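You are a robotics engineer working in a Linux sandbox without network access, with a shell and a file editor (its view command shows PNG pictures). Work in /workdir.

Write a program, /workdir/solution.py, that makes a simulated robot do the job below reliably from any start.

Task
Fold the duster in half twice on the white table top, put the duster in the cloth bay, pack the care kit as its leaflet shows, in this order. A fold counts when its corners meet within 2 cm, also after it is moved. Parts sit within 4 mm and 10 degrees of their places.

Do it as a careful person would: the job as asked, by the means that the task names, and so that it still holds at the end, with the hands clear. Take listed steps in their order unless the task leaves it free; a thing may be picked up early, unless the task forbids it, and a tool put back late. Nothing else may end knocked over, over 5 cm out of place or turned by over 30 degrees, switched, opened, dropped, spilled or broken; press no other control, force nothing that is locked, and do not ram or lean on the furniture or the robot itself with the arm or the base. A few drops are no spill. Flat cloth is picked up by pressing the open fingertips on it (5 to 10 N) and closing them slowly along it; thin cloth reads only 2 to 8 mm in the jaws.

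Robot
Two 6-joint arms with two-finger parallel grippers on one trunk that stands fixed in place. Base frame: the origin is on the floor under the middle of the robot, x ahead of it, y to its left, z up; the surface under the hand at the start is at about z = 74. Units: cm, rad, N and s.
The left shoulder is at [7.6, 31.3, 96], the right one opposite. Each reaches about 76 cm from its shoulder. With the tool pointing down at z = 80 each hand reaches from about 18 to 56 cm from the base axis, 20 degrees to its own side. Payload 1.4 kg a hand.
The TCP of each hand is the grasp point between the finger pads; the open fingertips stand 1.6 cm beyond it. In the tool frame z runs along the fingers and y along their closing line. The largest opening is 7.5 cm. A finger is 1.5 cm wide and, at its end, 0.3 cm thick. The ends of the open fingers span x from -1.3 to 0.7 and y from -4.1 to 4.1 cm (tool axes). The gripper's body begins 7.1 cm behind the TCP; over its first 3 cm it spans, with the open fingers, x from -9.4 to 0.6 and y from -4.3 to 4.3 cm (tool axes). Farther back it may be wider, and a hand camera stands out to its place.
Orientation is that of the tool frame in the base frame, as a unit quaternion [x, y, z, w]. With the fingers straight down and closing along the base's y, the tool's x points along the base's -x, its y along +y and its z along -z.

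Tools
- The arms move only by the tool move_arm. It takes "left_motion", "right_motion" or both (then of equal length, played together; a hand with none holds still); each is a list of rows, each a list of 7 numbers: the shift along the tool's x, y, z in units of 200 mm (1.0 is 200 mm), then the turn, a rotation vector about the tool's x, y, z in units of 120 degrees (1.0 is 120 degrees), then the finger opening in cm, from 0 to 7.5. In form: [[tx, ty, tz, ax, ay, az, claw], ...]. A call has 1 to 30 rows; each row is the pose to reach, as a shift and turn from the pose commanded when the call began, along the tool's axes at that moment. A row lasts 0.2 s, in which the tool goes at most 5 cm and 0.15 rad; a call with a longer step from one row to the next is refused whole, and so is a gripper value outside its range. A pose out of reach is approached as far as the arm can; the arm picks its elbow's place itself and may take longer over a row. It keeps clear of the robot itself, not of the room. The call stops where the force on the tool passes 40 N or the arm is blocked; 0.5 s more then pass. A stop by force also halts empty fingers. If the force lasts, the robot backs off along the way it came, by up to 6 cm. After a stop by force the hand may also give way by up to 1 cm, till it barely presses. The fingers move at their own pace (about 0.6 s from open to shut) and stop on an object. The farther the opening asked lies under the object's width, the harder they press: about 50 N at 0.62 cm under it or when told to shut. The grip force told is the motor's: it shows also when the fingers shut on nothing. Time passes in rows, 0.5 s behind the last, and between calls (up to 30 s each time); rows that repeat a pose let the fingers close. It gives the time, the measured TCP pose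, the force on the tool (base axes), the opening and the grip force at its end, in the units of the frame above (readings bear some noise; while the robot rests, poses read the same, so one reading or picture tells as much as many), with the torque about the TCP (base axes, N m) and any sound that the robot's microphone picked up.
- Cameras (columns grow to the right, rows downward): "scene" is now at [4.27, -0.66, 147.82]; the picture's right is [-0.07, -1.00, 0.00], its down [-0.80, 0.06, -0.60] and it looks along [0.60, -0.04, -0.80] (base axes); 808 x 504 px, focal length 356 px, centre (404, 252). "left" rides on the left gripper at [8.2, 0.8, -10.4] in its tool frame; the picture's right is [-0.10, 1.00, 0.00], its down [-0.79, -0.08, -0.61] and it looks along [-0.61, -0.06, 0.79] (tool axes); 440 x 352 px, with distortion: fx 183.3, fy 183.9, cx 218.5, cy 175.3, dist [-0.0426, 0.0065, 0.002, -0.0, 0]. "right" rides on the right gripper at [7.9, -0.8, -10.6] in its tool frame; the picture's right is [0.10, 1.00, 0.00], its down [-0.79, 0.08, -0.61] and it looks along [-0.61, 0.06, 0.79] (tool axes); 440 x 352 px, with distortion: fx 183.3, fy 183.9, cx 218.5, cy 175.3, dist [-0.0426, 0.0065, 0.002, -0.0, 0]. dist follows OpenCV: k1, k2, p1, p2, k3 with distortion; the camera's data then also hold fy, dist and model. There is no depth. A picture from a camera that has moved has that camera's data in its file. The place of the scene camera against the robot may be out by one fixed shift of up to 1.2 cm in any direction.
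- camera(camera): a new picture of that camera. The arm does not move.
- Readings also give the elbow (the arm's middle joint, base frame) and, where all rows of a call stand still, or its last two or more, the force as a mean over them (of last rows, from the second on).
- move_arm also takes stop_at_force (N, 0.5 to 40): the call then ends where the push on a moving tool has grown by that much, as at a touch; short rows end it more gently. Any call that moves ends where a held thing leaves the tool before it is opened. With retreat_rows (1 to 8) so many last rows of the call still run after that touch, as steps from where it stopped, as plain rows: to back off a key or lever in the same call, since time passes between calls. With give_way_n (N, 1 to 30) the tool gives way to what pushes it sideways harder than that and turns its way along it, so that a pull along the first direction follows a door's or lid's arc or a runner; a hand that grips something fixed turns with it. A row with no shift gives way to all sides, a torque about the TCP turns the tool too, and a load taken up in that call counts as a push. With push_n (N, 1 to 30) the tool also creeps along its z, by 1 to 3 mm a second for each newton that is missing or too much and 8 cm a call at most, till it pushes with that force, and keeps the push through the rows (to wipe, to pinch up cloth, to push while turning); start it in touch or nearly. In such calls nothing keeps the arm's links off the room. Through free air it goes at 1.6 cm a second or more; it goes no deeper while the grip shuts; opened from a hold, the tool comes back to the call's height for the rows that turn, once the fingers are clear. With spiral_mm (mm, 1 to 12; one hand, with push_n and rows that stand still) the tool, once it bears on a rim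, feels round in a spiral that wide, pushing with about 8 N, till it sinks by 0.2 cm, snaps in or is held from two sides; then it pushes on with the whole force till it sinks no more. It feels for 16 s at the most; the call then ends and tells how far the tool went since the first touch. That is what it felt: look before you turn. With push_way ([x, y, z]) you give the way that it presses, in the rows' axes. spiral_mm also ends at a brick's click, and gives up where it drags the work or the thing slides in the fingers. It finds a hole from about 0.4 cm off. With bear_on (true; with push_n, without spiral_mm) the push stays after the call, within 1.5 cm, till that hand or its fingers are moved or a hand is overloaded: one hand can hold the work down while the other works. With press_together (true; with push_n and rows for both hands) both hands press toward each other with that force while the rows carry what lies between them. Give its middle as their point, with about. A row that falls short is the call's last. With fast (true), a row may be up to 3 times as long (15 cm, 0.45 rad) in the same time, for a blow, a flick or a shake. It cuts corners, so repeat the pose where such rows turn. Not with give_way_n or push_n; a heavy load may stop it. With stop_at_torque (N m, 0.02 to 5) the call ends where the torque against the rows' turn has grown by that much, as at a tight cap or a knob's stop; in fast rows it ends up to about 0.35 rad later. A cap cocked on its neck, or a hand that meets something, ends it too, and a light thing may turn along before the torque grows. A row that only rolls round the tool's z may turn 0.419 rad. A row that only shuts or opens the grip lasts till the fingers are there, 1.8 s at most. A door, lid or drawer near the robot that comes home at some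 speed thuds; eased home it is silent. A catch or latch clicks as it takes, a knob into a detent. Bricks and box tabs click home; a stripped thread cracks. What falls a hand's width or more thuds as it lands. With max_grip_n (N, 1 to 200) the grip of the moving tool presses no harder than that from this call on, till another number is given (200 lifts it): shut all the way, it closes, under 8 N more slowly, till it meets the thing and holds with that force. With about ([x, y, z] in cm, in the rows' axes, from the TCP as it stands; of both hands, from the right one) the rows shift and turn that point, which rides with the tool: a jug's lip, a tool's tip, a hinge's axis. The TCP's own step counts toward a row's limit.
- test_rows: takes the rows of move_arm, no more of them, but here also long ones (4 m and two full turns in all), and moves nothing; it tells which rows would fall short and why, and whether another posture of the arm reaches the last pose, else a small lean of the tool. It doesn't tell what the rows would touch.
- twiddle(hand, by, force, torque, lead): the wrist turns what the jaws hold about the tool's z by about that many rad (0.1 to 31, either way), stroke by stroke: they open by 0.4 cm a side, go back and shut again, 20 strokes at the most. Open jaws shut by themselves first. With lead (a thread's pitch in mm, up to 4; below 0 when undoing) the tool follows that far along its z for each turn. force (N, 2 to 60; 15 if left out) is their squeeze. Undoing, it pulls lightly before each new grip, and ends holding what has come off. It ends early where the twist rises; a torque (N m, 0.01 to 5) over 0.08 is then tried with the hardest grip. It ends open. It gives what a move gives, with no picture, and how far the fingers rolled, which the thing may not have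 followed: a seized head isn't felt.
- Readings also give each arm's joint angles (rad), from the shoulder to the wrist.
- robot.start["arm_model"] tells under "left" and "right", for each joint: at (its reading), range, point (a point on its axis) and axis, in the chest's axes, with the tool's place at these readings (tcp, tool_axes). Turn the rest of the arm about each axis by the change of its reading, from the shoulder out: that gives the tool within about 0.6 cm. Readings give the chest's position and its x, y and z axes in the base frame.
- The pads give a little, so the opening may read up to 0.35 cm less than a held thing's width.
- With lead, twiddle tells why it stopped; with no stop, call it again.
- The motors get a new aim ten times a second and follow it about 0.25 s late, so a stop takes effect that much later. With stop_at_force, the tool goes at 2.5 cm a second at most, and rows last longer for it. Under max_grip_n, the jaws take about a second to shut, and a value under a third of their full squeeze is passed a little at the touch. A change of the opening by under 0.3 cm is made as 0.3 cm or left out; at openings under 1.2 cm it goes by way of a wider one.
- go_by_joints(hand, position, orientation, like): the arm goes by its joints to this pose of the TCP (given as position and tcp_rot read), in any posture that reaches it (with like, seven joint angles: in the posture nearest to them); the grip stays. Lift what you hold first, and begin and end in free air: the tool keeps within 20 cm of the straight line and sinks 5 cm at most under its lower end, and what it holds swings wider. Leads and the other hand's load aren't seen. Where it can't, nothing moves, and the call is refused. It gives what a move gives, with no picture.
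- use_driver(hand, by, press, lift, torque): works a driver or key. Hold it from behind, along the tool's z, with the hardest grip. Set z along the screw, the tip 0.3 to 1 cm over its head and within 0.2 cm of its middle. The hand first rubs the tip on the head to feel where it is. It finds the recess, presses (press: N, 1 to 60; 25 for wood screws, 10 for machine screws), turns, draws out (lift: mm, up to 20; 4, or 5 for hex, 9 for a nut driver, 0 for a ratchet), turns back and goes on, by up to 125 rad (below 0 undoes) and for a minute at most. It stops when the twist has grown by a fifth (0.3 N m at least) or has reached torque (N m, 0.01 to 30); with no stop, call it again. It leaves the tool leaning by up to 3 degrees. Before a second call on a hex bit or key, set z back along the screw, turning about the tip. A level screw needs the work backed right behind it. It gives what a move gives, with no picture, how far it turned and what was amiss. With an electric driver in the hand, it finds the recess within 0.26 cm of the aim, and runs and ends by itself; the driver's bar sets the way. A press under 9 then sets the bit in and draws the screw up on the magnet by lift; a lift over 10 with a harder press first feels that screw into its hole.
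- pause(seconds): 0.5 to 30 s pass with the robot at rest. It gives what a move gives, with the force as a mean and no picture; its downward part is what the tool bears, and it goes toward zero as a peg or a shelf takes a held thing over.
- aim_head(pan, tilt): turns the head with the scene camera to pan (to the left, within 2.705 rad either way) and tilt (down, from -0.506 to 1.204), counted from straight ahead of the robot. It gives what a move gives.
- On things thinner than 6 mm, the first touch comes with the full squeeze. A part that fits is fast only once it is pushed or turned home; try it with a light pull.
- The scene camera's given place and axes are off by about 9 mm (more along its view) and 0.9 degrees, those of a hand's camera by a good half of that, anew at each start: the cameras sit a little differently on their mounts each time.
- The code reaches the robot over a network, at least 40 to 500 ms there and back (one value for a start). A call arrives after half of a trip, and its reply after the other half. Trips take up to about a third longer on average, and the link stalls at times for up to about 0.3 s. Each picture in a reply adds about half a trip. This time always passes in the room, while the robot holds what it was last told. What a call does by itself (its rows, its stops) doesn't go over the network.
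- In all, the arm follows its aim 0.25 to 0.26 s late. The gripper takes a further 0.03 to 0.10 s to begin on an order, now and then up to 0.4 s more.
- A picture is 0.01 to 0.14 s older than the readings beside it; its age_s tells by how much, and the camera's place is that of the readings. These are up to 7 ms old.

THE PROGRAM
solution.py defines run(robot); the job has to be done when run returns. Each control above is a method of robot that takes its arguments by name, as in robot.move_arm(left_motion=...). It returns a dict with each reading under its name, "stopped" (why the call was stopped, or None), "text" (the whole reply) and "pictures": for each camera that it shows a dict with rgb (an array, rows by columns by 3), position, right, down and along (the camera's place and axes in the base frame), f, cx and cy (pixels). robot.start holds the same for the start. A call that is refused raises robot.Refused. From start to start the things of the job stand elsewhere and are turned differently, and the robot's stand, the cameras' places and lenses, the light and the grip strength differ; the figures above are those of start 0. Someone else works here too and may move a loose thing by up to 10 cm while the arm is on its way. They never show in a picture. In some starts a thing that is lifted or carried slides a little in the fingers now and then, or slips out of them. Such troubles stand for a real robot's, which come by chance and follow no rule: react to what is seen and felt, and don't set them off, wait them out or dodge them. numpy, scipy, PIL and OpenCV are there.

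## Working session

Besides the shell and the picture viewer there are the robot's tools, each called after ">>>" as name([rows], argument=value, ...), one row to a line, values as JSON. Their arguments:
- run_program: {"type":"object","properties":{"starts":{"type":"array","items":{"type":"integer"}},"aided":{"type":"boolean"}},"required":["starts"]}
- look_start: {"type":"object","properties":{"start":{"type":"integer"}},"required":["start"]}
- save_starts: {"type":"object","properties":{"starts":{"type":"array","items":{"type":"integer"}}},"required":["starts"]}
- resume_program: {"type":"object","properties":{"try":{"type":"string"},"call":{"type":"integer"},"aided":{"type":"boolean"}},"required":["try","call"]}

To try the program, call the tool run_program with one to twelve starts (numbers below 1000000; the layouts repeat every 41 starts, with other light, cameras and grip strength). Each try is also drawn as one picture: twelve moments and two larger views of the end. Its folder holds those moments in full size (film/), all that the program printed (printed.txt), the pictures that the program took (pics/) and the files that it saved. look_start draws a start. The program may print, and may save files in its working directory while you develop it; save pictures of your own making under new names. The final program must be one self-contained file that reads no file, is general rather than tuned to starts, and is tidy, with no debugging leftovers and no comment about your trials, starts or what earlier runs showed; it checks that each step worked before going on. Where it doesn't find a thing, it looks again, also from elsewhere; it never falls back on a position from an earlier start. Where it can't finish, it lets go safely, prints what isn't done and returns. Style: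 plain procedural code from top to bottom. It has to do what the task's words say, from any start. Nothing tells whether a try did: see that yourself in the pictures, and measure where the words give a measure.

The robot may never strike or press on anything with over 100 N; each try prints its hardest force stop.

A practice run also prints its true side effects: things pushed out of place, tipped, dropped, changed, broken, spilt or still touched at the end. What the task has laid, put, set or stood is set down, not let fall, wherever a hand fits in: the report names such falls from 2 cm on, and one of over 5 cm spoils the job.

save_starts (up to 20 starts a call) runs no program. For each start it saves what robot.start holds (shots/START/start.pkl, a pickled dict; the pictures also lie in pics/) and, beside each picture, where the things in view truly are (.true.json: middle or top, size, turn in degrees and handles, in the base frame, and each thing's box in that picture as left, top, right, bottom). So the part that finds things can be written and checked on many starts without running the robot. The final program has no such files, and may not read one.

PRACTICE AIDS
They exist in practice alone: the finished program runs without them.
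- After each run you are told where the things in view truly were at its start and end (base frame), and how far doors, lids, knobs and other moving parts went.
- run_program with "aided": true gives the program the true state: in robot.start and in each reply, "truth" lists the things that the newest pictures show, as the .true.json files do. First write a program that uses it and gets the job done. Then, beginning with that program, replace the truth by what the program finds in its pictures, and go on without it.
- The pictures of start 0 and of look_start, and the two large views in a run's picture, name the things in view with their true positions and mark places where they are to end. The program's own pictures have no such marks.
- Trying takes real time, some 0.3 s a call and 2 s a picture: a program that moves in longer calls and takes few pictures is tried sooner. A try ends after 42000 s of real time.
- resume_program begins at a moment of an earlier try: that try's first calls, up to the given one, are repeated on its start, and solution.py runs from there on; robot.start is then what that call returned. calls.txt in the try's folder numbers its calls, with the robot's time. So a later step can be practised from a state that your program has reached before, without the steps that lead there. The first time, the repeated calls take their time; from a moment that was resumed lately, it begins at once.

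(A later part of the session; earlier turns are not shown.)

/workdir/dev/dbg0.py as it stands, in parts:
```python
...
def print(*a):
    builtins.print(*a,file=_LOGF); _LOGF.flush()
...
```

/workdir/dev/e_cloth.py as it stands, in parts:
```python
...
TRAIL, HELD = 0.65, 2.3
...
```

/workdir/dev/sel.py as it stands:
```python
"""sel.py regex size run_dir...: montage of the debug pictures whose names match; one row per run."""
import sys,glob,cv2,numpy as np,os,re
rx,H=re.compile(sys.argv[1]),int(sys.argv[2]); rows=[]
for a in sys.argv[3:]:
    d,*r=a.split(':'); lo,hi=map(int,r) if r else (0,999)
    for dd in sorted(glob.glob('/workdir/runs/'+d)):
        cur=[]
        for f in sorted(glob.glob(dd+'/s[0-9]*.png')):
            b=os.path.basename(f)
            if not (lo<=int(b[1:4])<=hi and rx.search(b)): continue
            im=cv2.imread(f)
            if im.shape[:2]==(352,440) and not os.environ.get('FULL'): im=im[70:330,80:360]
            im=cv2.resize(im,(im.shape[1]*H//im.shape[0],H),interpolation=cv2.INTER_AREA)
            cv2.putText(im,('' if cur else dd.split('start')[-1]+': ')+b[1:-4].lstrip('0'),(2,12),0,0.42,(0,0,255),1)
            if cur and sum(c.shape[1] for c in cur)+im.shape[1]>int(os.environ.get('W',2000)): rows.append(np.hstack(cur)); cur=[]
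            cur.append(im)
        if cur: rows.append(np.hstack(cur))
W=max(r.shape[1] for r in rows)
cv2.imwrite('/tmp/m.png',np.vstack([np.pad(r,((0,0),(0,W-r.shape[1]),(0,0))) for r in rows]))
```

>>> run_program(starts=[0,1,2,3,5,6,7,10,17,18,21,29], aided=true)

```text
start 0: the program ran to its end; ended at 810 s after 430 calls; force stops 1, the hardest at 44 N; side effects: none; picture: runs/164_start0/film.png
truly, at the start (base frame, cm): duster middle [44.5, -1.4, 76.1], its own corners [[39.5, -3.5, 74.1], [48.4, -9.6, 74.1], [40.3, -5.3, 78.1], [39.2, 10.0, 74.1]], 23% lying open; white table top top [56.0, -2.0, 74.0], turned -90.0 degrees; cloth bay top [49.5, -34.5, 74.4], turned -90.0 degrees; worktop oil bottle middle [46.2, 33.6, 79.6], turned 90.0 degrees; green beeswax tin middle [58.2, 34.9, 76.3], turned -35.0 degrees; touch up pot middle [26.5, 37.8, 76.9], turned 155.0 degrees; cork block middle [39.4, 33.2, 77.7], turned 136.0 degrees; brown filler stick middle [29.1, 11.7, 77.0], turned -33.0 degrees; white filler stick middle [59.6, 14.7, 77.0], turned 73.0 degrees; black filler stick middle [40.8, 16.8, 77.0], turned -26.0 degrees; yellow filler stick middle [50.0, 24.0, 77.0], turned 122.0 degrees; care kit caddy middle [43.1, -34.5, 75.7], turned -90.0 degrees; folded shorts middle [41.0, 78.8, 76.4], turned -89.0 degrees; folded shorts middle [40.4, 78.0, 74.8], turned -91.0 degrees
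truly, at the end (base frame, cm): duster middle [43.3, -2.7, 74.3], its own corners [[57.0, 5.2, 74.1], [57.1, 5.4, 75.0], [30.4, -0.8, 74.1], [32.0, -0.4, 75.3]], 48% lying open; white table top top [56.0, -2.0, 74.0], turned -90.0 degrees; cloth bay top [49.5, -34.5, 74.4], turned -90.0 degrees; worktop oil bottle middle [46.2, 33.6, 79.6], turned 90.0 degrees; green beeswax tin middle [58.2, 34.9, 76.3], turned -35.0 degrees; touch up pot middle [26.5, 37.8, 76.9], turned 155.0 degrees; cork block middle [39.4, 33.2, 77.7], turned 136.0 degrees; brown filler stick middle [34.0, 42.6, 77.0], turned 25.0 degrees; white filler stick middle [35.6, 50.5, 77.0], turned 126.0 degrees; black filler stick middle [41.8, 44.7, 77.0], turned 23.0 degrees; yellow filler stick middle [27.7, 48.6, 77.0], turned 131.0 degrees; care kit caddy middle [43.1, -34.5, 75.7], turned -90.0 degrees; folded shorts middle [41.0, 78.8, 76.4], turned -89.0 degrees; folded shorts middle [40.4, 78.0, 74.8], turned -91.0 degrees

start 1: the program ran to its end; ended at 719 s after 390 calls; force stops 0; side effects: none; picture: runs/164_start1/film.png
truly, at the start (base frame, cm): duster middle [46.8, -9.9, 76.3], its own corners [[42.0, -10.0, 74.1], [47.0, -18.9, 74.1], [41.4, -12.8, 78.1], [45.3, 1.7, 74.1]], 20% lying open; white table top top [56.0, -7.0, 74.0], turned -90.0 degrees; cloth bay top [49.5, -39.5, 74.4], turned -90.0 degrees; worktop oil bottle middle [41.2, 33.7, 79.6], turned 100.0 degrees; green beeswax tin middle [39.8, 13.2, 76.3], turned 169.0 degrees; touch up pot middle [34.1, 33.1, 76.9], turned 22.0 degrees; cork block middle [67.2, 37.2, 77.7], turned -61.0 degrees; brown filler stick middle [35.2, 22.5, 77.0], turned 163.0 degrees; white filler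 stick middle [25.9, 11.2, 77.0], turned 16.0 degrees; black filler stick middle [52.5, 30.4, 77.0], turned 38.0 degrees; yellow filler stick middle [59.9, 8.6, 77.0], turned -160.0 degrees; care kit caddy middle [43.1, -39.5, 75.7], turned -90.0 degrees
truly, at the end (base frame, cm): duster middle [43.3, -1.4, 74.4], its own corners [[28.8, 5.3, 74.6], [29.5, 4.1, 74.1], [58.6, 3.5, 74.1], [58.2, 4.2, 75.0]], 48% lying open; white table top top [56.0, -7.0, 74.0], turned -90.0 degrees; cloth bay top [49.5, -39.5, 74.4], turned -90.0 degrees; worktop oil bottle middle [41.2, 33.7, 79.6], turned 100.0 degrees; green beeswax tin middle [45.4, 43.7, 76.3], turned -146.0 degrees; touch up pot middle [34.1, 33.1, 76.9], turned 22.0 degrees; cork block middle [67.2, 37.2, 77.7], turned -61.0 degrees; brown filler stick middle [27.8, 37.8, 77.0], turned -161.0 degrees; white filler stick middle [33.7, 41.8, 77.0], turned 113.0 degrees; black filler stick middle [52.5, 30.4, 77.0], turned 38.0 degrees; yellow filler stick middle [27.6, 45.0, 77.0], turned -102.0 degrees; care kit caddy middle [43.1, -39.5, 75.7], turned -90.0 degrees; folded shorts middle [41.0, 73.8, 76.4], turned -89.0 degrees; folded shorts middle [40.4, 72.9, 74.8], turned -91.0 degrees

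start 2: the program ran to its end; ended at 606 s after 357 calls; force stops 0; side effects: none; picture: runs/164_start2/film.png
truly, at the start (base frame, cm): duster middle [44.5, -6.2, 76.3], its own corners [[39.2, -7.3, 74.1], [45.0, -16.7, 75.5], [38.6, -6.6, 78.0], [44.6, 5.8, 74.6]], 22% lying open; white table top top [61.0, -7.0, 74.0], turned -90.0 degrees; cloth bay top [54.5, -39.5, 74.4], turned -90.0 degrees; worktop oil bottle middle [54.6, 32.1, 79.6], turned -110.0 degrees; green beeswax tin middle [65.1, 9.5, 76.3], turned -67.0 degrees; touch up pot middle [45.0, 12.3, 76.9], turned 78.0 degrees; cork block middle [34.2, 31.3, 77.7], turned -7.0 degrees; brown filler stick middle [34.9, 21.3, 77.0], turned -69.0 degrees; white filler stick middle [70.2, 33.0, 77.0], turned -44.0 degrees; black filler stick middle [35.5, 37.4, 77.0], turned -117.0 degrees; yellow filler stick middle [71.4, 21.4, 77.0], turned -151.0 degrees; care kit caddy middle [48.1, -39.5, 75.7], turned -90.0 degrees; folded shorts middle [46.0, 73.8, 76.4], turned -89.0 degrees; folded shorts middle [45.4, 72.9, 74.8], turned -91.0 degrees
truly, at the end (base frame, cm): duster middle [48.9, -3.5, 74.7], its own corners [[50.7, -16.8, 74.2], [55.7, -13.8, 74.5], [57.9, 12.8, 74.4], [42.9, 2.6, 74.2]], 54% lying open; white table top top [61.0, -7.0, 74.0], turned -90.0 degrees; cloth bay top [54.5, -39.5, 74.4], turned -90.0 degrees; worktop oil bottle middle [54.6, 32.1, 79.6], turned -110.0 degrees; green beeswax tin middle [54.0, 43.1, 76.3], turned -32.0 degrees; touch up pot middle [44.7, 41.1, 76.9], turned 118.0 degrees; cork block middle [34.2, 31.3, 77.7], turned -7.0 degrees; brown filler stick middle [36.6, 45.3, 77.0], turned -63.0 degrees; white filler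 stick middle [70.2, 33.0, 77.0], turned -44.0 degrees; black filler stick middle [35.5, 37.4, 77.0], turned -117.0 degrees; yellow filler stick middle [71.4, 21.4, 77.0], turned -151.0 degrees; care kit caddy middle [48.1, -39.5, 75.7], turned -90.0 degrees; folded shorts middle [46.0, 73.8, 76.4], turned -89.0 degrees; folded shorts middle [45.4, 72.9, 74.8], turned -91.0 degrees

start 3: the program ran to its end; ended at 703 s after 451 calls; force stops 1, the hardest at 53 N; side effects: none; picture: runs/164_start3/film.png
truly, at the start (base frame, cm): duster middle [41.4, -12.6, 76.3], its own corners [[35.3, -12.5, 74.1], [38.0, -22.5, 74.1], [36.0, -12.8, 78.3], [43.4, -1.0, 74.1]], 23% lying open; white table top top [51.0, -12.0, 74.0], turned -90.0 degrees; cloth bay top [44.5, -44.5, 74.4], turned -90.0 degrees; worktop oil bottle middle [43.5, 22.1, 79.6], turned 58.0 degrees; green beeswax tin middle [58.4, 14.6, 76.3], turned -46.0 degrees; touch up pot middle [21.3, 33.6, 76.9], turned 46.0 degrees; cork block middle [27.5, 25.6, 77.7], turned -114.0 degrees; brown filler stick middle [71.5, 26.5, 77.0], turned 82.0 degrees; white filler stick middle [46.7, 13.8, 77.0], turned -99.0 degrees; black filler stick middle [62.8, 26.2, 77.0], turned 148.0 degrees; yellow filler stick middle [29.0, 3.0, 77.0], turned -102.0 degrees; folded shorts middle [36.0, 68.8, 76.4], turned -89.0 degrees; folded shorts middle [35.4, 67.9, 74.8], turned -91.0 degrees; care kit caddy middle [38.1, -44.5, 75.7], turned -90.0 degrees
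truly, at the end (base frame, cm): duster middle [45.7, 0.3, 75.0], its own corners [[46.8, -19.6, 74.5], [32.7, 0.4, 74.4], [48.2, 19.9, 74.1], [48.4, -3.3, 74.9]], 41% lying open; white table top top [51.0, -12.0, 74.0], turned -90.0 degrees; cloth bay top [44.5, -44.5, 74.4], turned -90.0 degrees; worktop oil bottle middle [32.7, 38.2, 79.6], turned 86.0 degrees; green beeswax tin middle [52.2, 36.1, 76.3], turned -22.0 degrees; touch up pot middle [21.3, 33.6, 76.9], turned 46.0 degrees; cork block middle [40.9, 30.1, 77.7], turned -91.0 degrees; brown filler stick middle [71.5, 26.5, 77.0], turned 82.0 degrees; white filler stick middle [42.9, 40.1, 77.0], turned -74.0 degrees; black filler stick middle [62.8, 26.2, 77.0], turned 148.0 degrees; yellow filler stick middle [30.9, 28.0, 77.0], turned -94.0 degrees; care kit caddy middle [38.1, -44.5, 75.7], turned -90.0 degrees; folded shorts middle [36.0, 68.8, 76.4], turned -89.0 degrees; folded shorts middle [35.4, 67.9, 74.8], turned -91.0 degrees

start 5: the program ran to its end; ended at 692 s after 382 calls; force stops 0; side effects: none; picture: runs/164_start5/film.png
truly, at the start (base frame, cm): duster middle [45.0, -14.4, 76.0], its own corners [[39.8, -17.1, 74.1], [48.6, -24.8, 74.1], [41.0, -18.5, 78.3], [42.2, -1.1, 74.1]], 21% lying open; white table top top [56.0, -12.0, 74.0], turned -90.0 degrees; cloth bay top [49.5, -44.5, 74.4], turned -90.0 degrees; worktop oil bottle middle [34.1, 28.6, 79.6], turned 174.0 degrees; green beeswax tin middle [67.2, 16.9, 76.3], turned 47.0 degrees; touch up pot middle [44.4, 13.7, 76.9], turned -108.0 degrees; cork block middle [65.6, 33.7, 77.7], turned 153.0 degrees; brown filler stick middle [40.1, 34.7, 77.0], turned 42.0 degrees; white filler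 stick middle [31.9, 22.8, 77.0], turned -10.0 degrees; black filler stick middle [41.8, 21.8, 77.0], turned 137.0 degrees; yellow filler stick middle [38.3, 16.8, 77.0], turned 135.0 degrees; folded shorts middle [41.0, 68.8, 76.4], turned -89.0 degrees; folded shorts middle [40.4, 67.9, 74.8], turned -91.0 degrees; care kit caddy middle [43.1, -44.5, 75.7], turned -90.0 degrees
truly, at the end (base frame, cm): duster middle [49.8, 6.5, 74.7], its own corners [[38.9, 10.3, 74.5], [60.7, 9.3, 78.0], [47.7, -6.3, 75.0], [34.2, 4.6, 74.1]], 51% lying open; white table top top [56.0, -12.0, 74.0], turned -90.0 degrees; cloth bay top [49.5, -44.5, 74.4], turned -90.0 degrees; worktop oil bottle middle [31.9, 38.7, 79.6], turned -165.0 degrees; green beeswax tin middle [67.2, 16.9, 76.3], turned 47.0 degrees; touch up pot middle [51.8, 32.6, 76.9], turned -81.0 degrees; cork block middle [65.6, 33.7, 77.7], turned 153.0 degrees; brown filler stick middle [40.1, 34.7, 77.0], turned 42.0 degrees; white filler stick middle [33.9, 28.6, 77.0], turned -2.0 degrees; black filler stick middle [43.9, 26.5, 77.0], turned 175.0 degrees; yellow filler stick middle [45.8, 40.9, 77.0], turned -165.0 degrees; care kit caddy middle [43.1, -44.5, 75.7], turned -90.0 degrees; folded shorts middle [41.0, 68.8, 76.4], turned -89.0 degrees; folded shorts middle [40.4, 67.9, 74.8], turned -91.0 degrees

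start 6: the program ran to its end; ended at 687 s after 437 calls; force stops 0; side effects: none; picture: runs/164_start6/film.png
truly, at the start (base frame, cm): duster middle [36.2, -2.5, 76.1], its own corners [[32.0, -5.7, 74.1], [41.3, -10.2, 74.1], [33.0, -6.4, 75.9], [27.2, 6.9, 74.1]], 21% lying open; white table top top [51.0, -2.0, 74.0], turned -90.0 degrees; cloth bay top [44.5, -34.5, 74.4], turned -90.0 degrees; worktop oil bottle middle [48.4, 45.8, 79.6], turned 71.0 degrees; green beeswax tin middle [41.7, 27.5, 76.3], turned -25.0 degrees; touch up pot middle [54.2, 21.0, 76.9], turned -137.0 degrees; cork block middle [34.0, 44.9, 77.7], turned 142.0 degrees; brown filler stick middle [37.4, 35.9, 77.0], turned 140.0 degrees; white filler stick middle [55.0, 37.2, 77.0], turned -130.0 degrees; black filler stick middle [25.4, 14.3, 77.0], turned 154.0 degrees; yellow filler stick middle [33.2, 14.3, 77.0], turned 72.0 degrees; care kit caddy middle [38.1, -34.5, 75.7], turned -90.0 degrees
truly, at the end (base frame, cm): duster middle [38.2, -7.5, 74.9], its own corners [[43.7, -22.3, 77.0], [28.8, -9.7, 74.1], [37.6, 13.3, 74.4], [29.0, -9.1, 76.0]], 41% lying open; white table top top [51.0, -2.0, 74.0], turned -90.0 degrees; cloth bay top [45.7, -34.6, 74.4], turned -90.0 degrees; worktop oil bottle middle [48.4, 45.8, 79.6], turned 71.0 degrees; green beeswax tin middle [47.0, 30.4, 76.3], turned -20.0 degrees; touch up pot middle [41.0, 50.3, 76.9], turned -97.0 degrees; cork block middle [34.0, 44.9, 77.7], turned 142.0 degrees; brown filler stick middle [37.4, 35.9, 77.0], turned 140.0 degrees; white filler stick middle [55.0, 37.2, 77.0], turned -130.0 degrees; black filler stick middle [28.9, 36.4, 77.0], turned -163.0 degrees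; yellow filler stick middle [30.8, 28.4, 77.0], turned 87.0 degrees; care kit caddy middle [39.4, -34.6, 75.7], turned -90.0 degrees; folded shorts middle [36.0, 78.8, 76.4], turned -89.0 degrees; folded shorts middle [35.4, 77.9, 74.8], turned -91.0 degrees

start 7: the program ran to its end; ended at 756 s after 542 calls; force stops 0; side effects: none; picture: runs/164_start7/film.png
truly, at the start (base frame, cm): duster middle [38.2, -7.2, 76.0], its own corners [[35.4, -12.6, 74.1], [43.7, -16.1, 74.1], [33.9, -11.5, 77.5], [33.6, 4.1, 74.1]], 21% lying open; white table top top [46.0, -7.0, 74.0], turned -90.0 degrees; cloth bay top [39.5, -39.5, 74.4], turned -90.0 degrees; worktop oil bottle middle [22.2, 23.3, 79.6], turned 63.0 degrees; green beeswax tin middle [23.9, 35.4, 76.3], turned 66.0 degrees; touch up pot middle [40.4, 30.3, 76.9], turned -177.0 degrees; cork block middle [49.1, 24.3, 77.7], turned 154.0 degrees; brown filler stick middle [41.5, 24.4, 77.0], turned 149.0 degrees; white filler stick middle [53.2, 8.3, 77.0], turned -5.0 degrees; black filler stick middle [36.1, 15.5, 77.0], turned 90.0 degrees; yellow filler stick middle [22.9, 12.4, 77.0], turned -117.0 degrees; care kit caddy middle [33.1, -39.5, 75.7], turned -90.0 degrees; care kit leaflet middle [66.0, -35.8, 87.3], turned -98.0 degrees
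truly, at the end (base frame, cm): duster middle [46.1, -0.3, 74.6], its own corners [[54.3, 13.1, 75.4], [34.8, 1.6, 75.4], [50.2, -20.5, 75.0], [39.7, -0.1, 74.2]], 42% lying open; white table top top [46.0, -7.0, 74.0], turned -90.0 degrees; cloth bay top [42.7, -44.9, 74.4], turned -93.0 degrees; worktop oil bottle middle [35.4, 38.3, 79.6], turned 128.0 degrees; green beeswax tin middle [23.9, 35.4, 76.3], turned 66.0 degrees; touch up pot middle [40.4, 30.3, 76.9], turned -177.0 degrees; cork block middle [45.8, 43.2, 77.7], turned -161.0 degrees; brown filler stick middle [41.5, 24.4, 77.0], turned 149.0 degrees; white filler stick middle [47.8, 35.3, 77.0], turned 8.0 degrees; black filler stick middle [27.7, 45.2, 77.0], turned 126.0 degrees; yellow filler stick middle [32.0, 27.1, 77.0], turned -95.0 degrees; care kit caddy middle [36.3, -44.6, 75.7], turned -93.0 degrees; folded shorts middle [31.0, 73.8, 76.4], turned -89.0 degrees; folded shorts middle [30.4, 72.9, 74.8], turned -91.0 degrees

start 10: the program ran to its end; ended at 863 s after 506 calls; force stops 0; side effects: none; picture: runs/164_start10/film.png
truly, at the start (base frame, cm): duster middle [39.9, -7.0, 76.3], its own corners [[34.7, -8.7, 74.1], [41.4, -16.6, 75.3], [36.0, -10.6, 79.5], [35.4, 5.1, 74.1]], 21% lying open; white table top top [46.0, -7.0, 74.0], turned -90.0 degrees; cloth bay top [39.5, -39.5, 74.4], turned -90.0 degrees; worktop oil bottle middle [27.1, 5.6, 79.6], turned 21.0 degrees; green beeswax tin middle [48.8, 10.0, 76.3], turned -19.0 degrees; touch up pot middle [46.0, 39.6, 76.9], turned -38.0 degrees; cork block middle [46.6, 29.1, 77.7], turned -125.0 degrees; brown filler stick middle [41.7, 12.6, 77.0], turned -108.0 degrees; white filler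 stick middle [26.1, 14.0, 77.0], turned -1.0 degrees; black filler stick middle [27.5, 44.1, 77.0], turned 13.0 degrees; yellow filler stick middle [32.0, 14.4, 77.0], turned -100.0 degrees; care kit caddy middle [33.1, -39.5, 75.7], turned -90.0 degrees; care kit leaflet middle [65.0, -37.2, 87.3], turned -89.0 degrees
truly, at the end (base frame, cm): duster middle [41.9, -2.1, 74.4], its own corners [[28.7, 11.6, 75.4], [52.2, 8.5, 75.7], [53.1, -16.1, 77.4], [30.7, -14.4, 74.1]], 77% lying open; white table top top [46.0, -7.0, 74.0], turned -90.0 degrees; cloth bay top [42.3, -47.5, 74.4], turned -93.0 degrees; worktop oil bottle middle [34.0, 36.8, 79.6], turned 83.0 degrees; green beeswax tin middle [34.0, 44.9, 76.3], turned 77.0 degrees; touch up pot middle [46.0, 39.6, 76.9], turned -38.0 degrees; cork block middle [46.6, 29.1, 77.7], turned -125.0 degrees; brown filler stick middle [36.0, 26.8, 77.0], turned -96.0 degrees; white filler stick middle [43.7, 44.6, 74.9], turned 50.0 degrees; black filler stick middle [27.5, 44.1, 77.0], turned 13.0 degrees; yellow filler stick middle [28.0, 29.0, 77.0], turned -92.0 degrees; care kit caddy middle [36.0, -47.1, 75.7], turned -93.0 degrees; folded shorts middle [31.0, 73.8, 76.4], turned -89.0 degrees; folded shorts middle [30.4, 72.9, 74.8], turned -91.0 degrees

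start 17: the program ran to its end; ended at 732 s after 403 calls; force stops 0; side effects: none; picture: runs/164_start17/film.png
truly, at the start (base frame, cm): duster middle [43.4, 9.2, 76.2], its own corners [[39.3, 7.1, 74.1], [45.1, -2.2, 74.1], [39.2, 3.6, 77.7], [44.3, 22.1, 74.4]], 21% lying open; white table top top [61.0, 3.0, 74.0], turned -90.0 degrees; cloth bay top [54.5, -29.5, 74.4], turned -90.0 degrees; worktop oil bottle middle [69.7, 15.0, 79.6], turned 161.0 degrees; green beeswax tin middle [58.2, 37.2, 76.3], turned -173.0 degrees; touch up pot middle [43.2, 54.0, 76.9], turned -123.0 degrees; cork block middle [35.6, 25.1, 77.7], turned -32.0 degrees; brown filler stick middle [56.8, 15.1, 77.0], turned -97.0 degrees; white filler stick middle [49.6, 35.0, 77.0], turned 3.0 degrees; black filler stick middle [35.5, 35.7, 77.0], turned -104.0 degrees; yellow filler stick middle [45.0, 34.7, 77.0], turned 88.0 degrees; care kit caddy middle [48.1, -29.5, 75.7], turned -90.0 degrees
truly, at the end (base frame, cm): duster middle [42.9, 5.4, 74.1], its own corners [[57.7, 19.0, 74.1], [56.0, -9.6, 76.0], [27.5, -8.5, 74.1], [29.6, 20.7, 74.5]], 99% lying open; white table top top [61.0, 3.0, 74.0], turned -90.0 degrees; cloth bay top [54.5, -29.5, 74.4], turned -90.0 degrees; worktop oil bottle middle [36.0, 45.2, 79.6], turned -142.0 degrees; green beeswax tin middle [58.2, 37.2, 76.3], turned -173.0 degrees; touch up pot middle [43.2, 54.0, 76.9], turned -123.0 degrees; cork block middle [33.0, 55.5, 77.7], turned 44.0 degrees; brown filler stick middle [46.7, 43.5, 77.0], turned -72.0 degrees; white filler stick middle [49.6, 35.0, 77.0], turned 3.0 degrees; black filler stick middle [35.5, 35.7, 77.0], turned -104.0 degrees; yellow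 filler stick middle [45.0, 34.7, 77.0], turned 88.0 degrees; care kit caddy middle [48.1, -29.5, 75.7], turned -90.0 degrees

start 18: the program ran to its end; ended at 660 s after 320 calls; force stops 0; side effects: none; picture: runs/164_start18/film.png
truly, at the start (base frame, cm): duster middle [52.9, -1.7, 75.9], its own corners [[47.8, -1.3, 74.1], [49.8, -13.3, 74.1], [47.7, -2.7, 77.8], [57.2, 10.9, 74.1]], 24% lying open; white table top top [66.0, -2.0, 74.0], turned -90.0 degrees; cloth bay top [59.5, -34.5, 74.4], turned -90.0 degrees; worktop oil bottle middle [62.3, 35.2, 79.6], turned -18.0 degrees; green beeswax tin middle [54.7, 47.6, 76.3], turned 117.0 degrees; touch up pot middle [51.6, 31.0, 76.9], turned 11.0 degrees; cork block middle [47.0, 11.4, 77.7], turned 31.0 degrees; brown filler stick middle [35.4, 23.2, 77.0], turned 173.0 degrees; white filler stick middle [41.9, 48.9, 77.0], turned 143.0 degrees; black filler stick middle [41.9, 19.4, 77.0], turned -96.0 degrees; yellow filler stick middle [56.0, 25.9, 77.0], turned 152.0 degrees; care kit caddy middle [53.1, -34.5, 75.7], turned -90.0 degrees
truly, at the end (base frame, cm): duster middle [53.3, -0.9, 74.6], its own corners [[38.4, -0.4, 74.6], [58.4, -17.1, 74.1], [44.2, -4.5, 74.1], [57.4, 18.9, 75.6]], 54% lying open; white table top top [66.0, -2.0, 74.0], turned -90.0 degrees; cloth bay top [59.5, -34.5, 74.4], turned -90.0 degrees; worktop oil bottle middle [62.3, 35.2, 79.6], turned -18.0 degrees; green beeswax tin middle [54.7, 47.6, 76.3], turned 117.0 degrees; touch up pot middle [51.6, 31.0, 76.9], turned 11.0 degrees; cork block middle [47.8, 42.1, 77.7], turned 103.0 degrees; brown filler stick middle [41.9, 38.1, 77.0], turned -168.0 degrees; white filler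 stick middle [41.9, 48.9, 77.0], turned 143.0 degrees; black filler stick middle [39.9, 30.0, 77.0], turned -90.0 degrees; yellow filler stick middle [56.0, 25.9, 77.0], turned 152.0 degrees; care kit caddy middle [53.1, -34.5, 75.7], turned -90.0 degrees

start 21: the program ran to its end; ended at 824 s after 409 calls; force stops 0; side effects: none; picture: runs/164_start21/film.png
truly, at the start (base frame, cm): duster middle [49.1, -17.2, 76.3], its own corners [[45.2, -20.5, 74.1], [53.9, -25.7, 74.1], [45.2, -21.4, 78.3], [41.5, -6.6, 74.1]], 22% lying open; white table top top [56.0, -17.0, 74.0], turned -90.0 degrees; cloth bay top [49.5, -49.5, 74.4], turned -90.0 degrees; worktop oil bottle middle [71.4, 22.9, 79.6], turned 135.0 degrees; green beeswax tin middle [40.9, 23.1, 76.3], turned 171.0 degrees; touch up pot middle [25.3, 14.3, 76.9], turned -159.0 degrees; cork block middle [42.9, 14.0, 77.7], turned 141.0 degrees; brown filler stick middle [51.7, -2.6, 77.0], turned 117.0 degrees; white filler stick middle [28.0, 3.3, 77.0], turned -165.0 degrees; black filler stick middle [53.1, 10.6, 77.0], turned 133.0 degrees; yellow filler stick middle [47.5, 21.4, 77.0], turned -62.0 degrees; folded shorts middle [41.0, 63.8, 76.4], turned -89.0 degrees; folded shorts middle [40.4, 62.9, 74.8], turned -91.0 degrees; care kit caddy middle [43.1, -49.5, 75.7], turned -90.0 degrees
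truly, at the end (base frame, cm): duster middle [46.4, -0.5, 74.5], its own corners [[48.7, -15.9, 74.3], [34.3, -6.9, 74.1], [52.9, 9.3, 75.5], [50.5, 10.1, 74.3]], 53% lying open; white table top top [56.0, -17.0, 74.0], turned -90.0 degrees; cloth bay top [49.5, -49.5, 74.4], turned -90.0 degrees; worktop oil bottle middle [71.4, 22.9, 79.6], turned 135.0 degrees; green beeswax tin middle [43.2, 31.4, 76.3], turned -142.0 degrees; touch up pot middle [33.5, 35.5, 76.9], turned -108.0 degrees; cork block middle [55.4, 33.4, 77.7], turned -176.0 degrees; brown filler stick middle [49.4, 27.4, 77.0], turned 177.0 degrees; white filler stick middle [27.5, 29.5, 77.0], turned -91.0 degrees; black filler stick middle [27.5, 35.6, 77.0], turned -165.0 degrees; yellow filler stick middle [35.5, 27.4, 77.0], turned -95.0 degrees; care kit caddy middle [43.1, -49.5, 75.7], turned -90.0 degrees; folded shorts middle [41.0, 63.8, 76.4], turned -89.0 degrees; folded shorts middle [40.4, 62.9, 74.8], turned -91.0 degrees

start 29: the program ran to its end; ended at 803 s after 520 calls; force stops 2, the hardest at 40 N; side effects: none; picture: runs/164_start29/film.png
truly, at the start (base frame, cm): duster middle [44.6, 5.1, 76.0], its own corners [[39.4, 4.4, 74.1], [42.4, -6.0, 74.1], [38.4, 2.6, 78.0], [48.4, 17.6, 74.1]], 21% lying open; cloth bay top [44.5, -29.5, 74.4], turned -90.0 degrees; worktop oil bottle middle [39.5, 31.3, 79.6], turned 155.0 degrees; green beeswax tin middle [51.8, 22.6, 76.3], turned 132.0 degrees; touch up pot middle [43.8, 52.3, 76.9], turned 64.0 degrees; cork block middle [52.3, 42.6, 77.7], turned -66.0 degrees; brown filler stick middle [21.3, 33.2, 77.0], turned -162.0 degrees; white filler stick middle [36.5, 38.0, 77.0],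 turned 56.0 degrees; black filler stick middle [27.0, 10.7, 77.0], turned -75.0 degrees; yellow filler stick middle [53.6, 52.4, 77.0], turned 89.0 degrees; care kit caddy middle [38.1, -29.5, 75.7], turned -90.0 degrees
truly, at the end (base frame, cm): duster middle [43.7, -30.6, 75.0], its own corners [[35.7, -24.6, 74.5], [36.8, -25.2, 74.5], [37.4, -25.1, 74.6], [35.5, -24.8, 74.5]], 25% lying open; white table top top [51.0, 3.0, 74.0], turned -90.0 degrees; cloth bay top [45.4, -29.5, 74.4], turned -90.0 degrees; worktop oil bottle middle [32.8, 47.3, 79.6], turned -172.0 degrees; green beeswax tin middle [28.8, 35.5, 76.3], turned 161.0 degrees; touch up pot middle [43.8, 52.3, 76.9], turned 64.0 degrees; cork block middle [52.3, 42.6, 77.7], turned -66.0 degrees; brown filler stick middle [21.3, 33.2, 77.0], turned -162.0 degrees; white filler stick middle [36.5, 38.0, 77.0], turned 56.0 degrees; black filler stick middle [42.7, 43.1, 77.0], turned 20.0 degrees; yellow filler stick middle [53.6, 52.4, 77.0], turned 89.0 degrees; care kit caddy middle [39.0, -29.5, 75.7], turned -90.0 degrees; folded shorts middle [36.0, 83.8, 76.4], turned -89.0 degrees; folded shorts middle [35.4, 82.9, 74.8], turned -91.0 degrees
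```

```bash
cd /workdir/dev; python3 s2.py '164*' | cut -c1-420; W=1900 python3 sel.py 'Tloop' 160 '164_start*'
```

```text
0: 10=23 T 13=51 N 15=50 U 18=78 E 26=86 E 33=99 E f FOLDED@586 (-0.2 0.1 0.8) (0.1 -0.4 0.9) 51=53 52=52 TURNED(1.0 1.0) force! lost:second_fold 60=50 TURNED(0.9 2.5) lost:second_fold 68=48 TURNED(0.9 2.0) arm! lost:turn_strip 69=48 TURNED(0.9 2.0) lost:take_both_layers 71=48 TURNED(0.9 2.0) rej(0.9 2.0 27.4) 72=48 FAILED 
1: 10=20 T 13=46 U 16=47 U 19=37 U arm! 22=57 U 25=66 E 33=98 E f FOLDED@630 (-0.2 0.5 0.7) (0.7 0.3 0.9) 51=51 52=50 TURNED(0.8 1.2) lost:second_fold 55=48 TURNED(1.2 1.5) rej(1.2 1.5 29.9) 56=48 FAILED 
2: 8=22 T 11=25 T 14=28 T 17=59 U 20=71 E 28=98 E 36=87 E f FOLDED@538 (1.9 0.1 0.9) (0.0 2.5 0.1) 54=48 rej(2.1 2.5 29.1) unf 60=54 FAILED 
3: 12=23 T 15=48 U 18=49 N 20=80 E 27=86 E f FOLDED@490 (1.4 -0.2 0.0) (0.8 0.1 0.7) 45=50 46=50 TURNED(1.2 1.2) force! REL 16.5 66=30 PACKET(17.0) rej(2.6 4.9 17.0) 67=30 T 70=41 FAILED 
5: 12=21 T 15=28 N 17=26 T 20=47 N 22=47 T 25=38 N 27=54 U 30=52 U 33=51 FAILED 
6: 10=21 T 13=39 U body! 16=42 N 18=43 U 21=38 N 23=28 T 26=23 T 29=41 U body! 32=41 FAILED 
7: 12=21 T 15=33 U 18=28 T 21=49 N 23=41 T 26=31 T 29=22 T 32=22 T 35=22 T 38=42 FAILED 
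10: 12=21 T 15=45 N 17=54 U 20=72 U 23=63 E 32=85 E f 40=77 FAILED 
17: 8=21 T 11=28 T 14=23 T 17=46 U 20=85 N 22=50 U 25=88 E 32=96 E f FOLDED@657 (-0.3 -0.7 0.1) (6.8 -0.7 0.1) 50=52 rej(0.8 6.8 29.4) unf 57=99 FAILED 
18: 8=24 T 11=47 T 14=51 T 17=34 T 20=40 T arm! lost:take_up 23=28 T 26=54 FAILED 
21: 16=22 T 19=50 U 22=57 N 24=97 E f FOLDED@602 (-0.6 -0.6 1.3) (1.4 2.4 1.2) 42=49 rej(1.6 3.0 29.3) unf 49=40 N 51=45 Et 59=53 FAILED 
29: 8=21 T 11=28 T 14=44 U body! 17=56 U 20=66 E 28=99 E 36=87 E f FOLDED@601 (0.0 0.1 0.7) (0.4 -0.1 0.6) 54=52 55=52 TURNED(0.7 0.8) force! REL 1.3 75=26 PACKET(1.9) 81=25 BAY(1.9)@795 rej(0.3 0.6 1.9) 85=25 FAILED 
```

View /tmp/m.png

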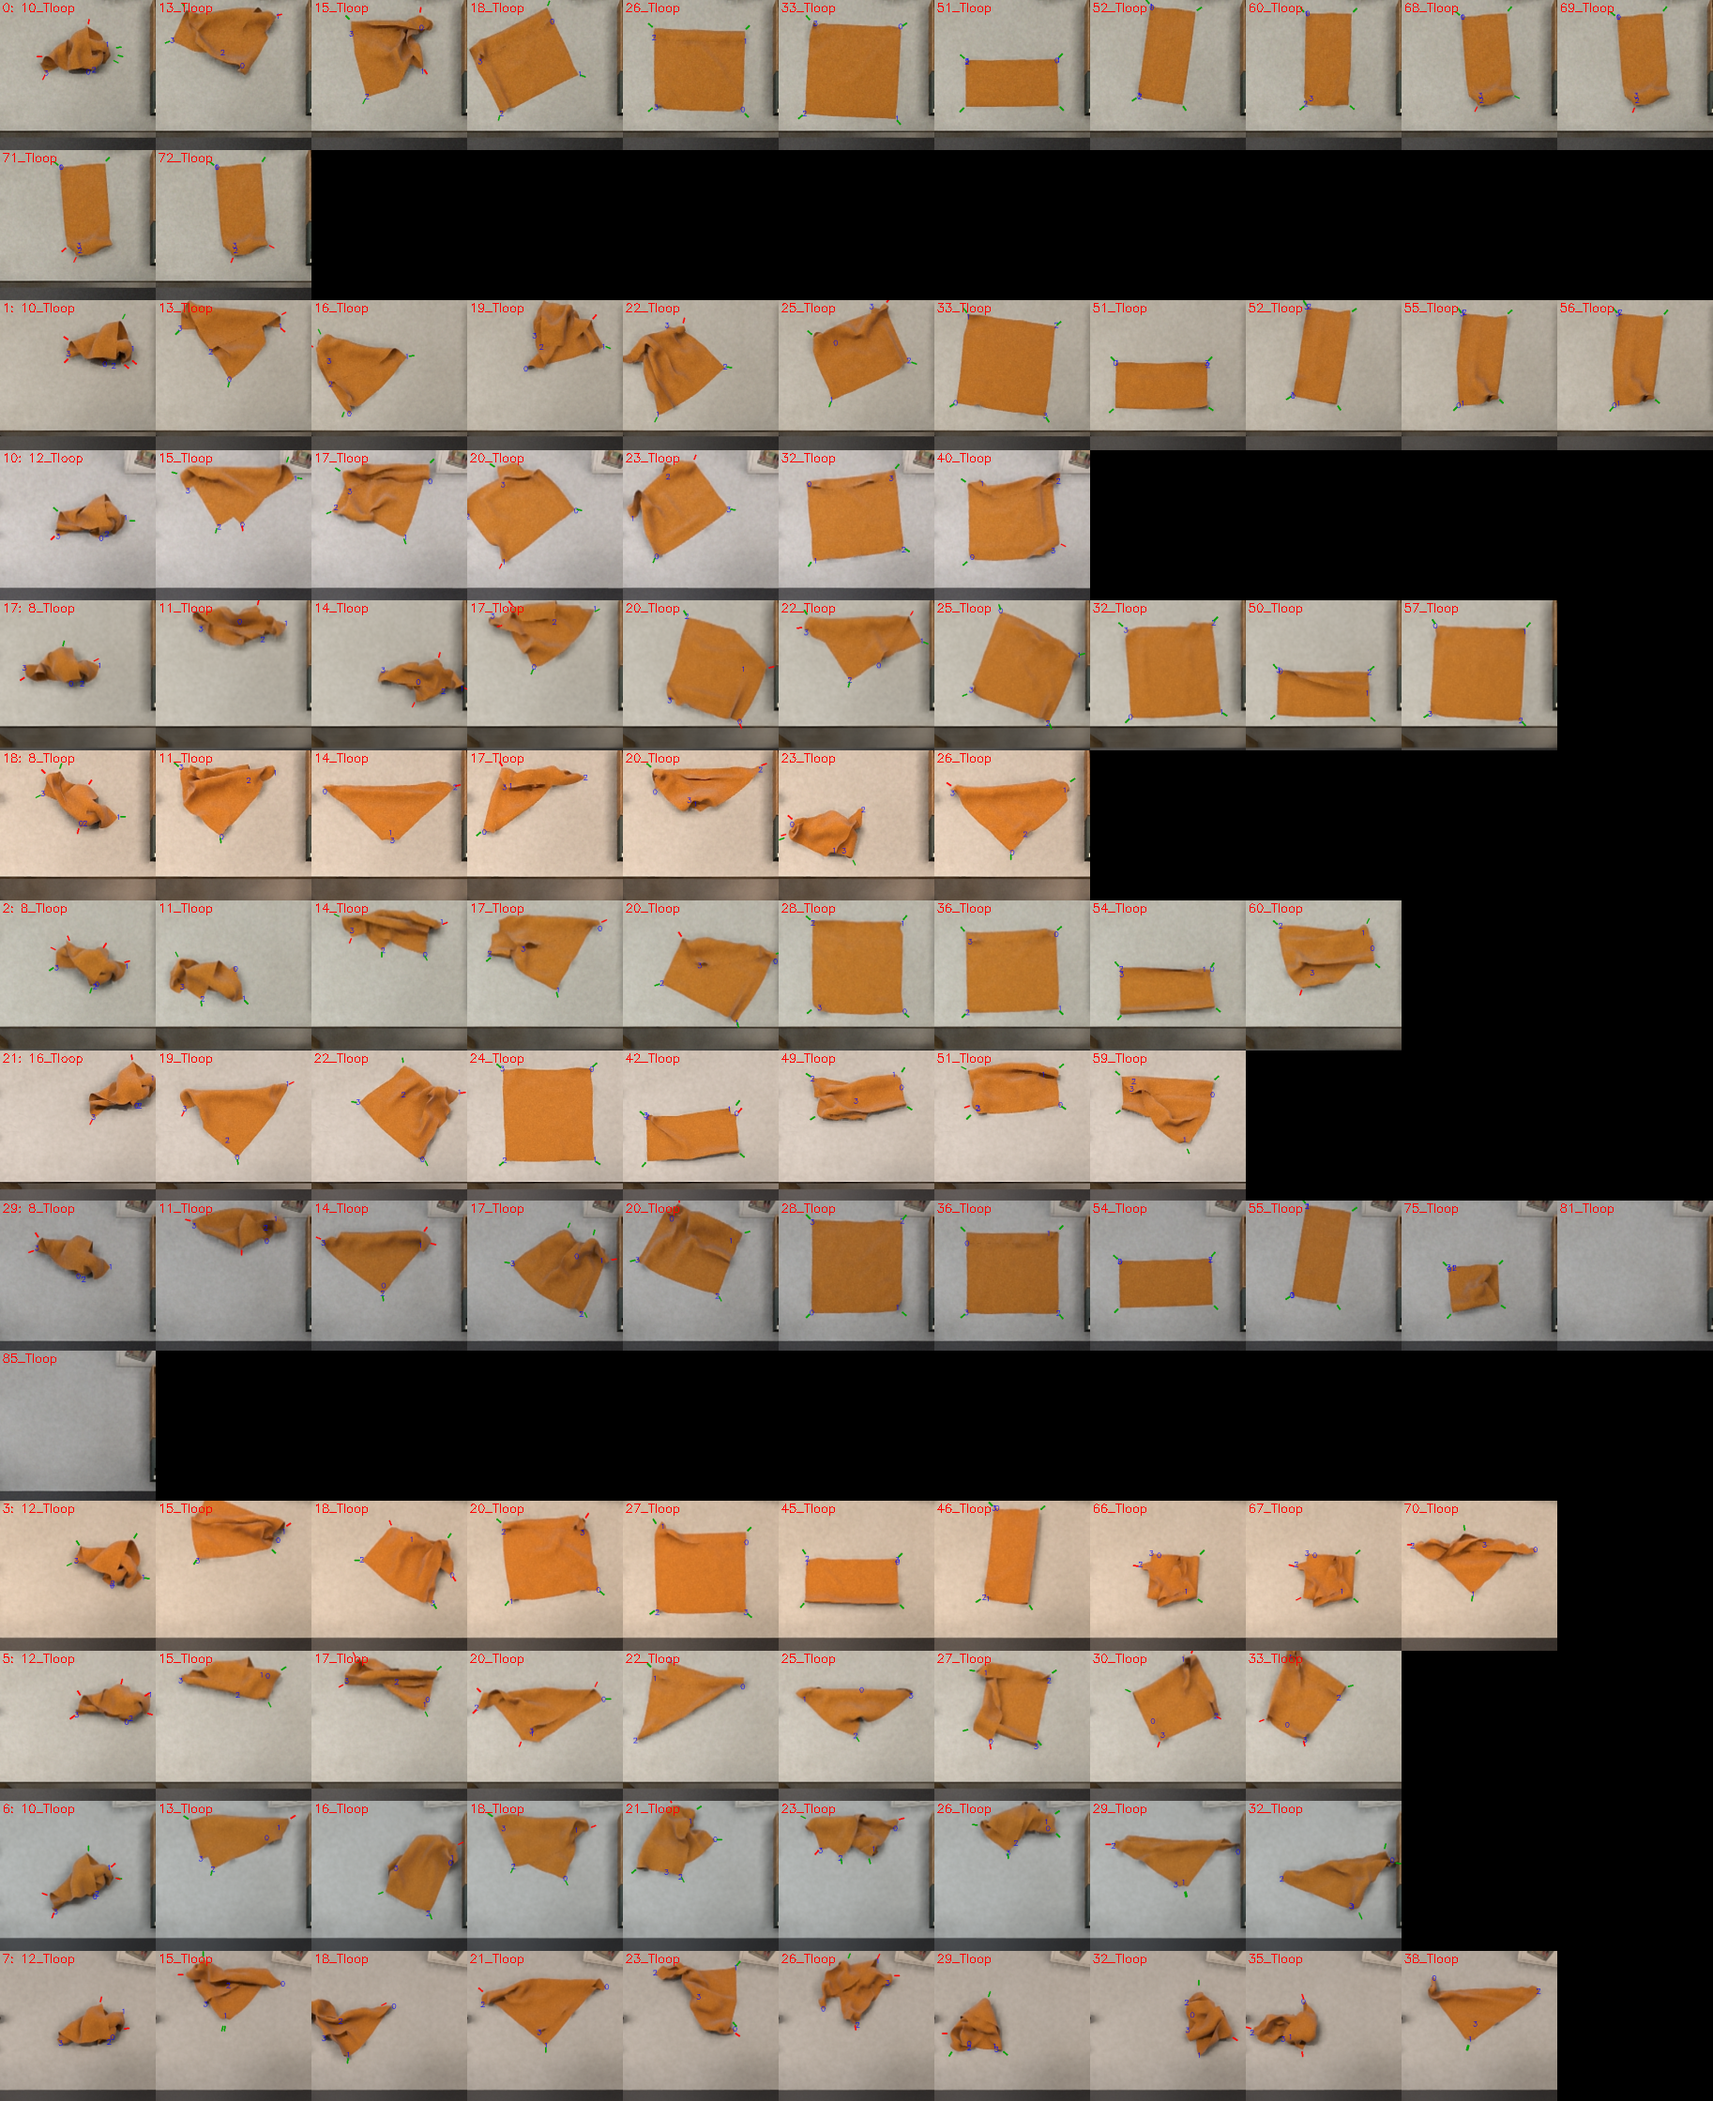

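```bash
cd /workdir/dev; cat > s4.py <<'E'
"""s4.py run_glob: steps with the gaps of their pinches"""
import sys,glob,re
for d in sorted(glob.glob('/workdir/runs/'+sys.argv[1]),key=lambda d:int(d.split('start')[-1])):
    out=d.split('start')[-1]+':'
    for l in open(d+'/log.txt'):
        m=re.search(r'top (\d+) loop .*?\]\], ([\d.]+), ([\d.]+)\) area',l)
        if m: out+=' =%d |'%(float(m[2])*100)
        m=re.search(r' (TURN|ENDS|TRAIL|EDGE|LOST|UNFOLD|FOLDED)\b',l)
        if m: out+=' '+{'TURN':'U','ENDS':'N','TRAIL':'T','EDGE':'E'}.get(m[1],m[1])
        m=re.search(r'  pinch (\w).* gap ([\d.]+)',l)
        if m: out+=' %s%d'%(m[1],round(float(m[2])*100))
        m=re.search(r'taut at ([\d.]+)',l)
        if m: out+=' <%d>'%float(m[1])
        if 'FOLDED' in l: break
    print(out)
E
python3 s4.py '164*'; python3 s4.py '082*'
```

```text
0: =23 | T l23 r20 <27> =51 | N l16 r27 <22> =50 | U r20 l27 =78 | E l20 r20 <25> =86 | E l16 r20 <26> =99 | E l20 r20 FOLDED
1: =20 | T l33 r28 <27> =46 | U r20 l30 =47 | U r17 l25 =37 | U r23 l25 =57 | U r20 l25 =66 | E l20 r17 <24> =98 | E l20 r20 FOLDED
2: =22 | T l45 =25 | T r41 l21 <24> =28 | T r21 l20 <29> =59 | U l20 r18 =71 | E l20 r18 <25> =98 | E l92 r18 <26> =87 | E l20 r22 FOLDED
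3: =23 | T l18 r26 <28> =48 | U l22 r26 =49 | N l18 r18 <22> =80 | E l18 r22 <25> =86 | E l18 r22 FOLDED
5: =21 | T l22 r27 <25> =28 | N l22 r21 <24> =26 | T r15 l18 <35> =47 | N l20 r20 <24> =47 | T l21 r20 <34> =38 | N l25 r20 <18> =54 | U r22 l36 =52 | U l34 r21 =51 |
6: =21 | T l16 r23 <29> =39 | U l20 r41 =42 | N l22 r22 <27> =43 | U l25 r16 =38 | N l31 r22 <27> =28 | T r31 l25 <18> =23 | T l18 r22 <39> =41 | U l25 r20 =41 |
7: =21 | T l17 r17 <29> =33 | U r23 l33 =28 | T r20 l20 <31> =49 | N l20 r17 <21> =41 | T l17 r17 <17> =31 | T l20 =22 | T r59 =22 | T l26 =22 | T l17 r17 <32> =42 |
10: =21 | T l32 r20 <29> =45 | N l24 r20 <22> =54 | U r20 l20 =72 | U r16 l20 =63 | E l16 r0 r16 <23> =85 | E l16 r16 <25> =77 |
17: =21 | T r32 l24 <22> =28 | T r70 =23 | T l37 r19 <30> =46 | U l17 r19 =85 | N l19 r20 <30> =50 | U l20 r19 =88 | E l14 r20 <25> =96 | E l20 r20 FOLDED
18: =24 | T l20 r18 <27> =47 | T l17 r21 <37> =51 | T l20 r23 <21> =34 | T r38 l23 <30> =40 | T l22 LOST =28 | T r7 r21 l103 <38> =54 |
21: =22 | T l19 r22 <31> =50 | U l18 r26 =57 | N l18 r21 <22> =97 | E l21 r19 FOLDED
29: =21 | T r26 l26 <22> =28 | T l24 r16 <36> =44 | U l22 r23 =56 | U l19 r20 =66 | E l20 r21 <25> =99 | E l19 r18 <25> =87 | E l20 r21 FOLDED
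1: =20 | T l25 r20 <29> =48 | U r20 l17 =72 | U r20 l20 =77 | E l20 r17 <24> =99 | E l20 r20 FOLDED
2: =22 | T l32 r17 <30> =42 | U l18 r20 =61 | E l20 r18 <24> =98 | E l20 r20 <25> =87 | E l20 r20 <26> =99 | E l20 r20 <27> =88 | E l20 r20 FOLDED
4: =21 | T l20 r48 <30> =47 | U l20 r24 =60 | E l16 r20 <25> =97 | E l16 r12 <26> =89 | E l0 r20 l16 <26> =88 | E l16 r20 <26> =90 | E l16 r16 FOLDED
6: =21 | T l16 r16 <29> =48 | U l20 r22 =66 | E l18 r18 <25> =94 | E l18 r20 FOLDED
7: =21 | T l26 r17 <29> =60 | U r20 l17 =65 | E l20 r13 <24> =94 | E l17 r17 FOLDED
9: =21 | T r16 l22 <23> =38 | U l85 r29 =28 | T r20 l22 <34> =54 | U l20 r14 =84 | N l20 r29 <31> =48 | U l20 r0 r20 =38 | U r18 l20 =75 | E l16 r16 <23> =95 | N l20 r20 <24> =85 | E l16 r20 <26> =89 | E l18 r18 <26>
12: =23 | T l22 r20 <28> =37 | T l31 r22 <24> =43 | U l20 r20 =89 | E l16 r18 <24> =82 | N l22 r97 <25> =82 | U l22 r18 =72 | E l20 r20 <25> =65 | N l20 r20 <23> =85 | E l16 r18 <25> =86 | E l20 r18 <27>
13: =22 | T l32 r17 <30> =55 | U l17 r21 =57 | E l17 r24 <22> =87 | E l21 r17 <25> =89 | N l24 r17 <23> =86 | E l17 r17 <25> =96 | E l17 r17 <25> =99 | E l21 r17 FOLDED
14: =22 | T l30 r22 <23> =45 | U l26 r15 =42 | U r18 l18 =56 | N l104 r18 <23> =73 | E l18 r15 <26> =89 | E l18 r18 FOLDED
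15: =21 | T l22 r20 <30> =45 | U l18 r29 =60 | E l17 r15 FOLDED
16: =21 | T l22 r19 <35> =48 | U l22 r19 =71 | E l16 r19 <22> =92 | E l19 r0 r13 <25> =97 | E l16 r19 FOLDED
17: =21 | T r24 l0 l19 <25> =33 | U r20 l20 =62 | U r20 l24 =75 | U r19 l71 =63 | E LOST =63 | E l19 r19 <26> =83 | E l19 r15 <26> =96 | E l19 r17 <26> =98 | E l19 r19 <25> =98 | U r19 l19 =66 | E l19 r19 <25> =88 | U r26 l24
```

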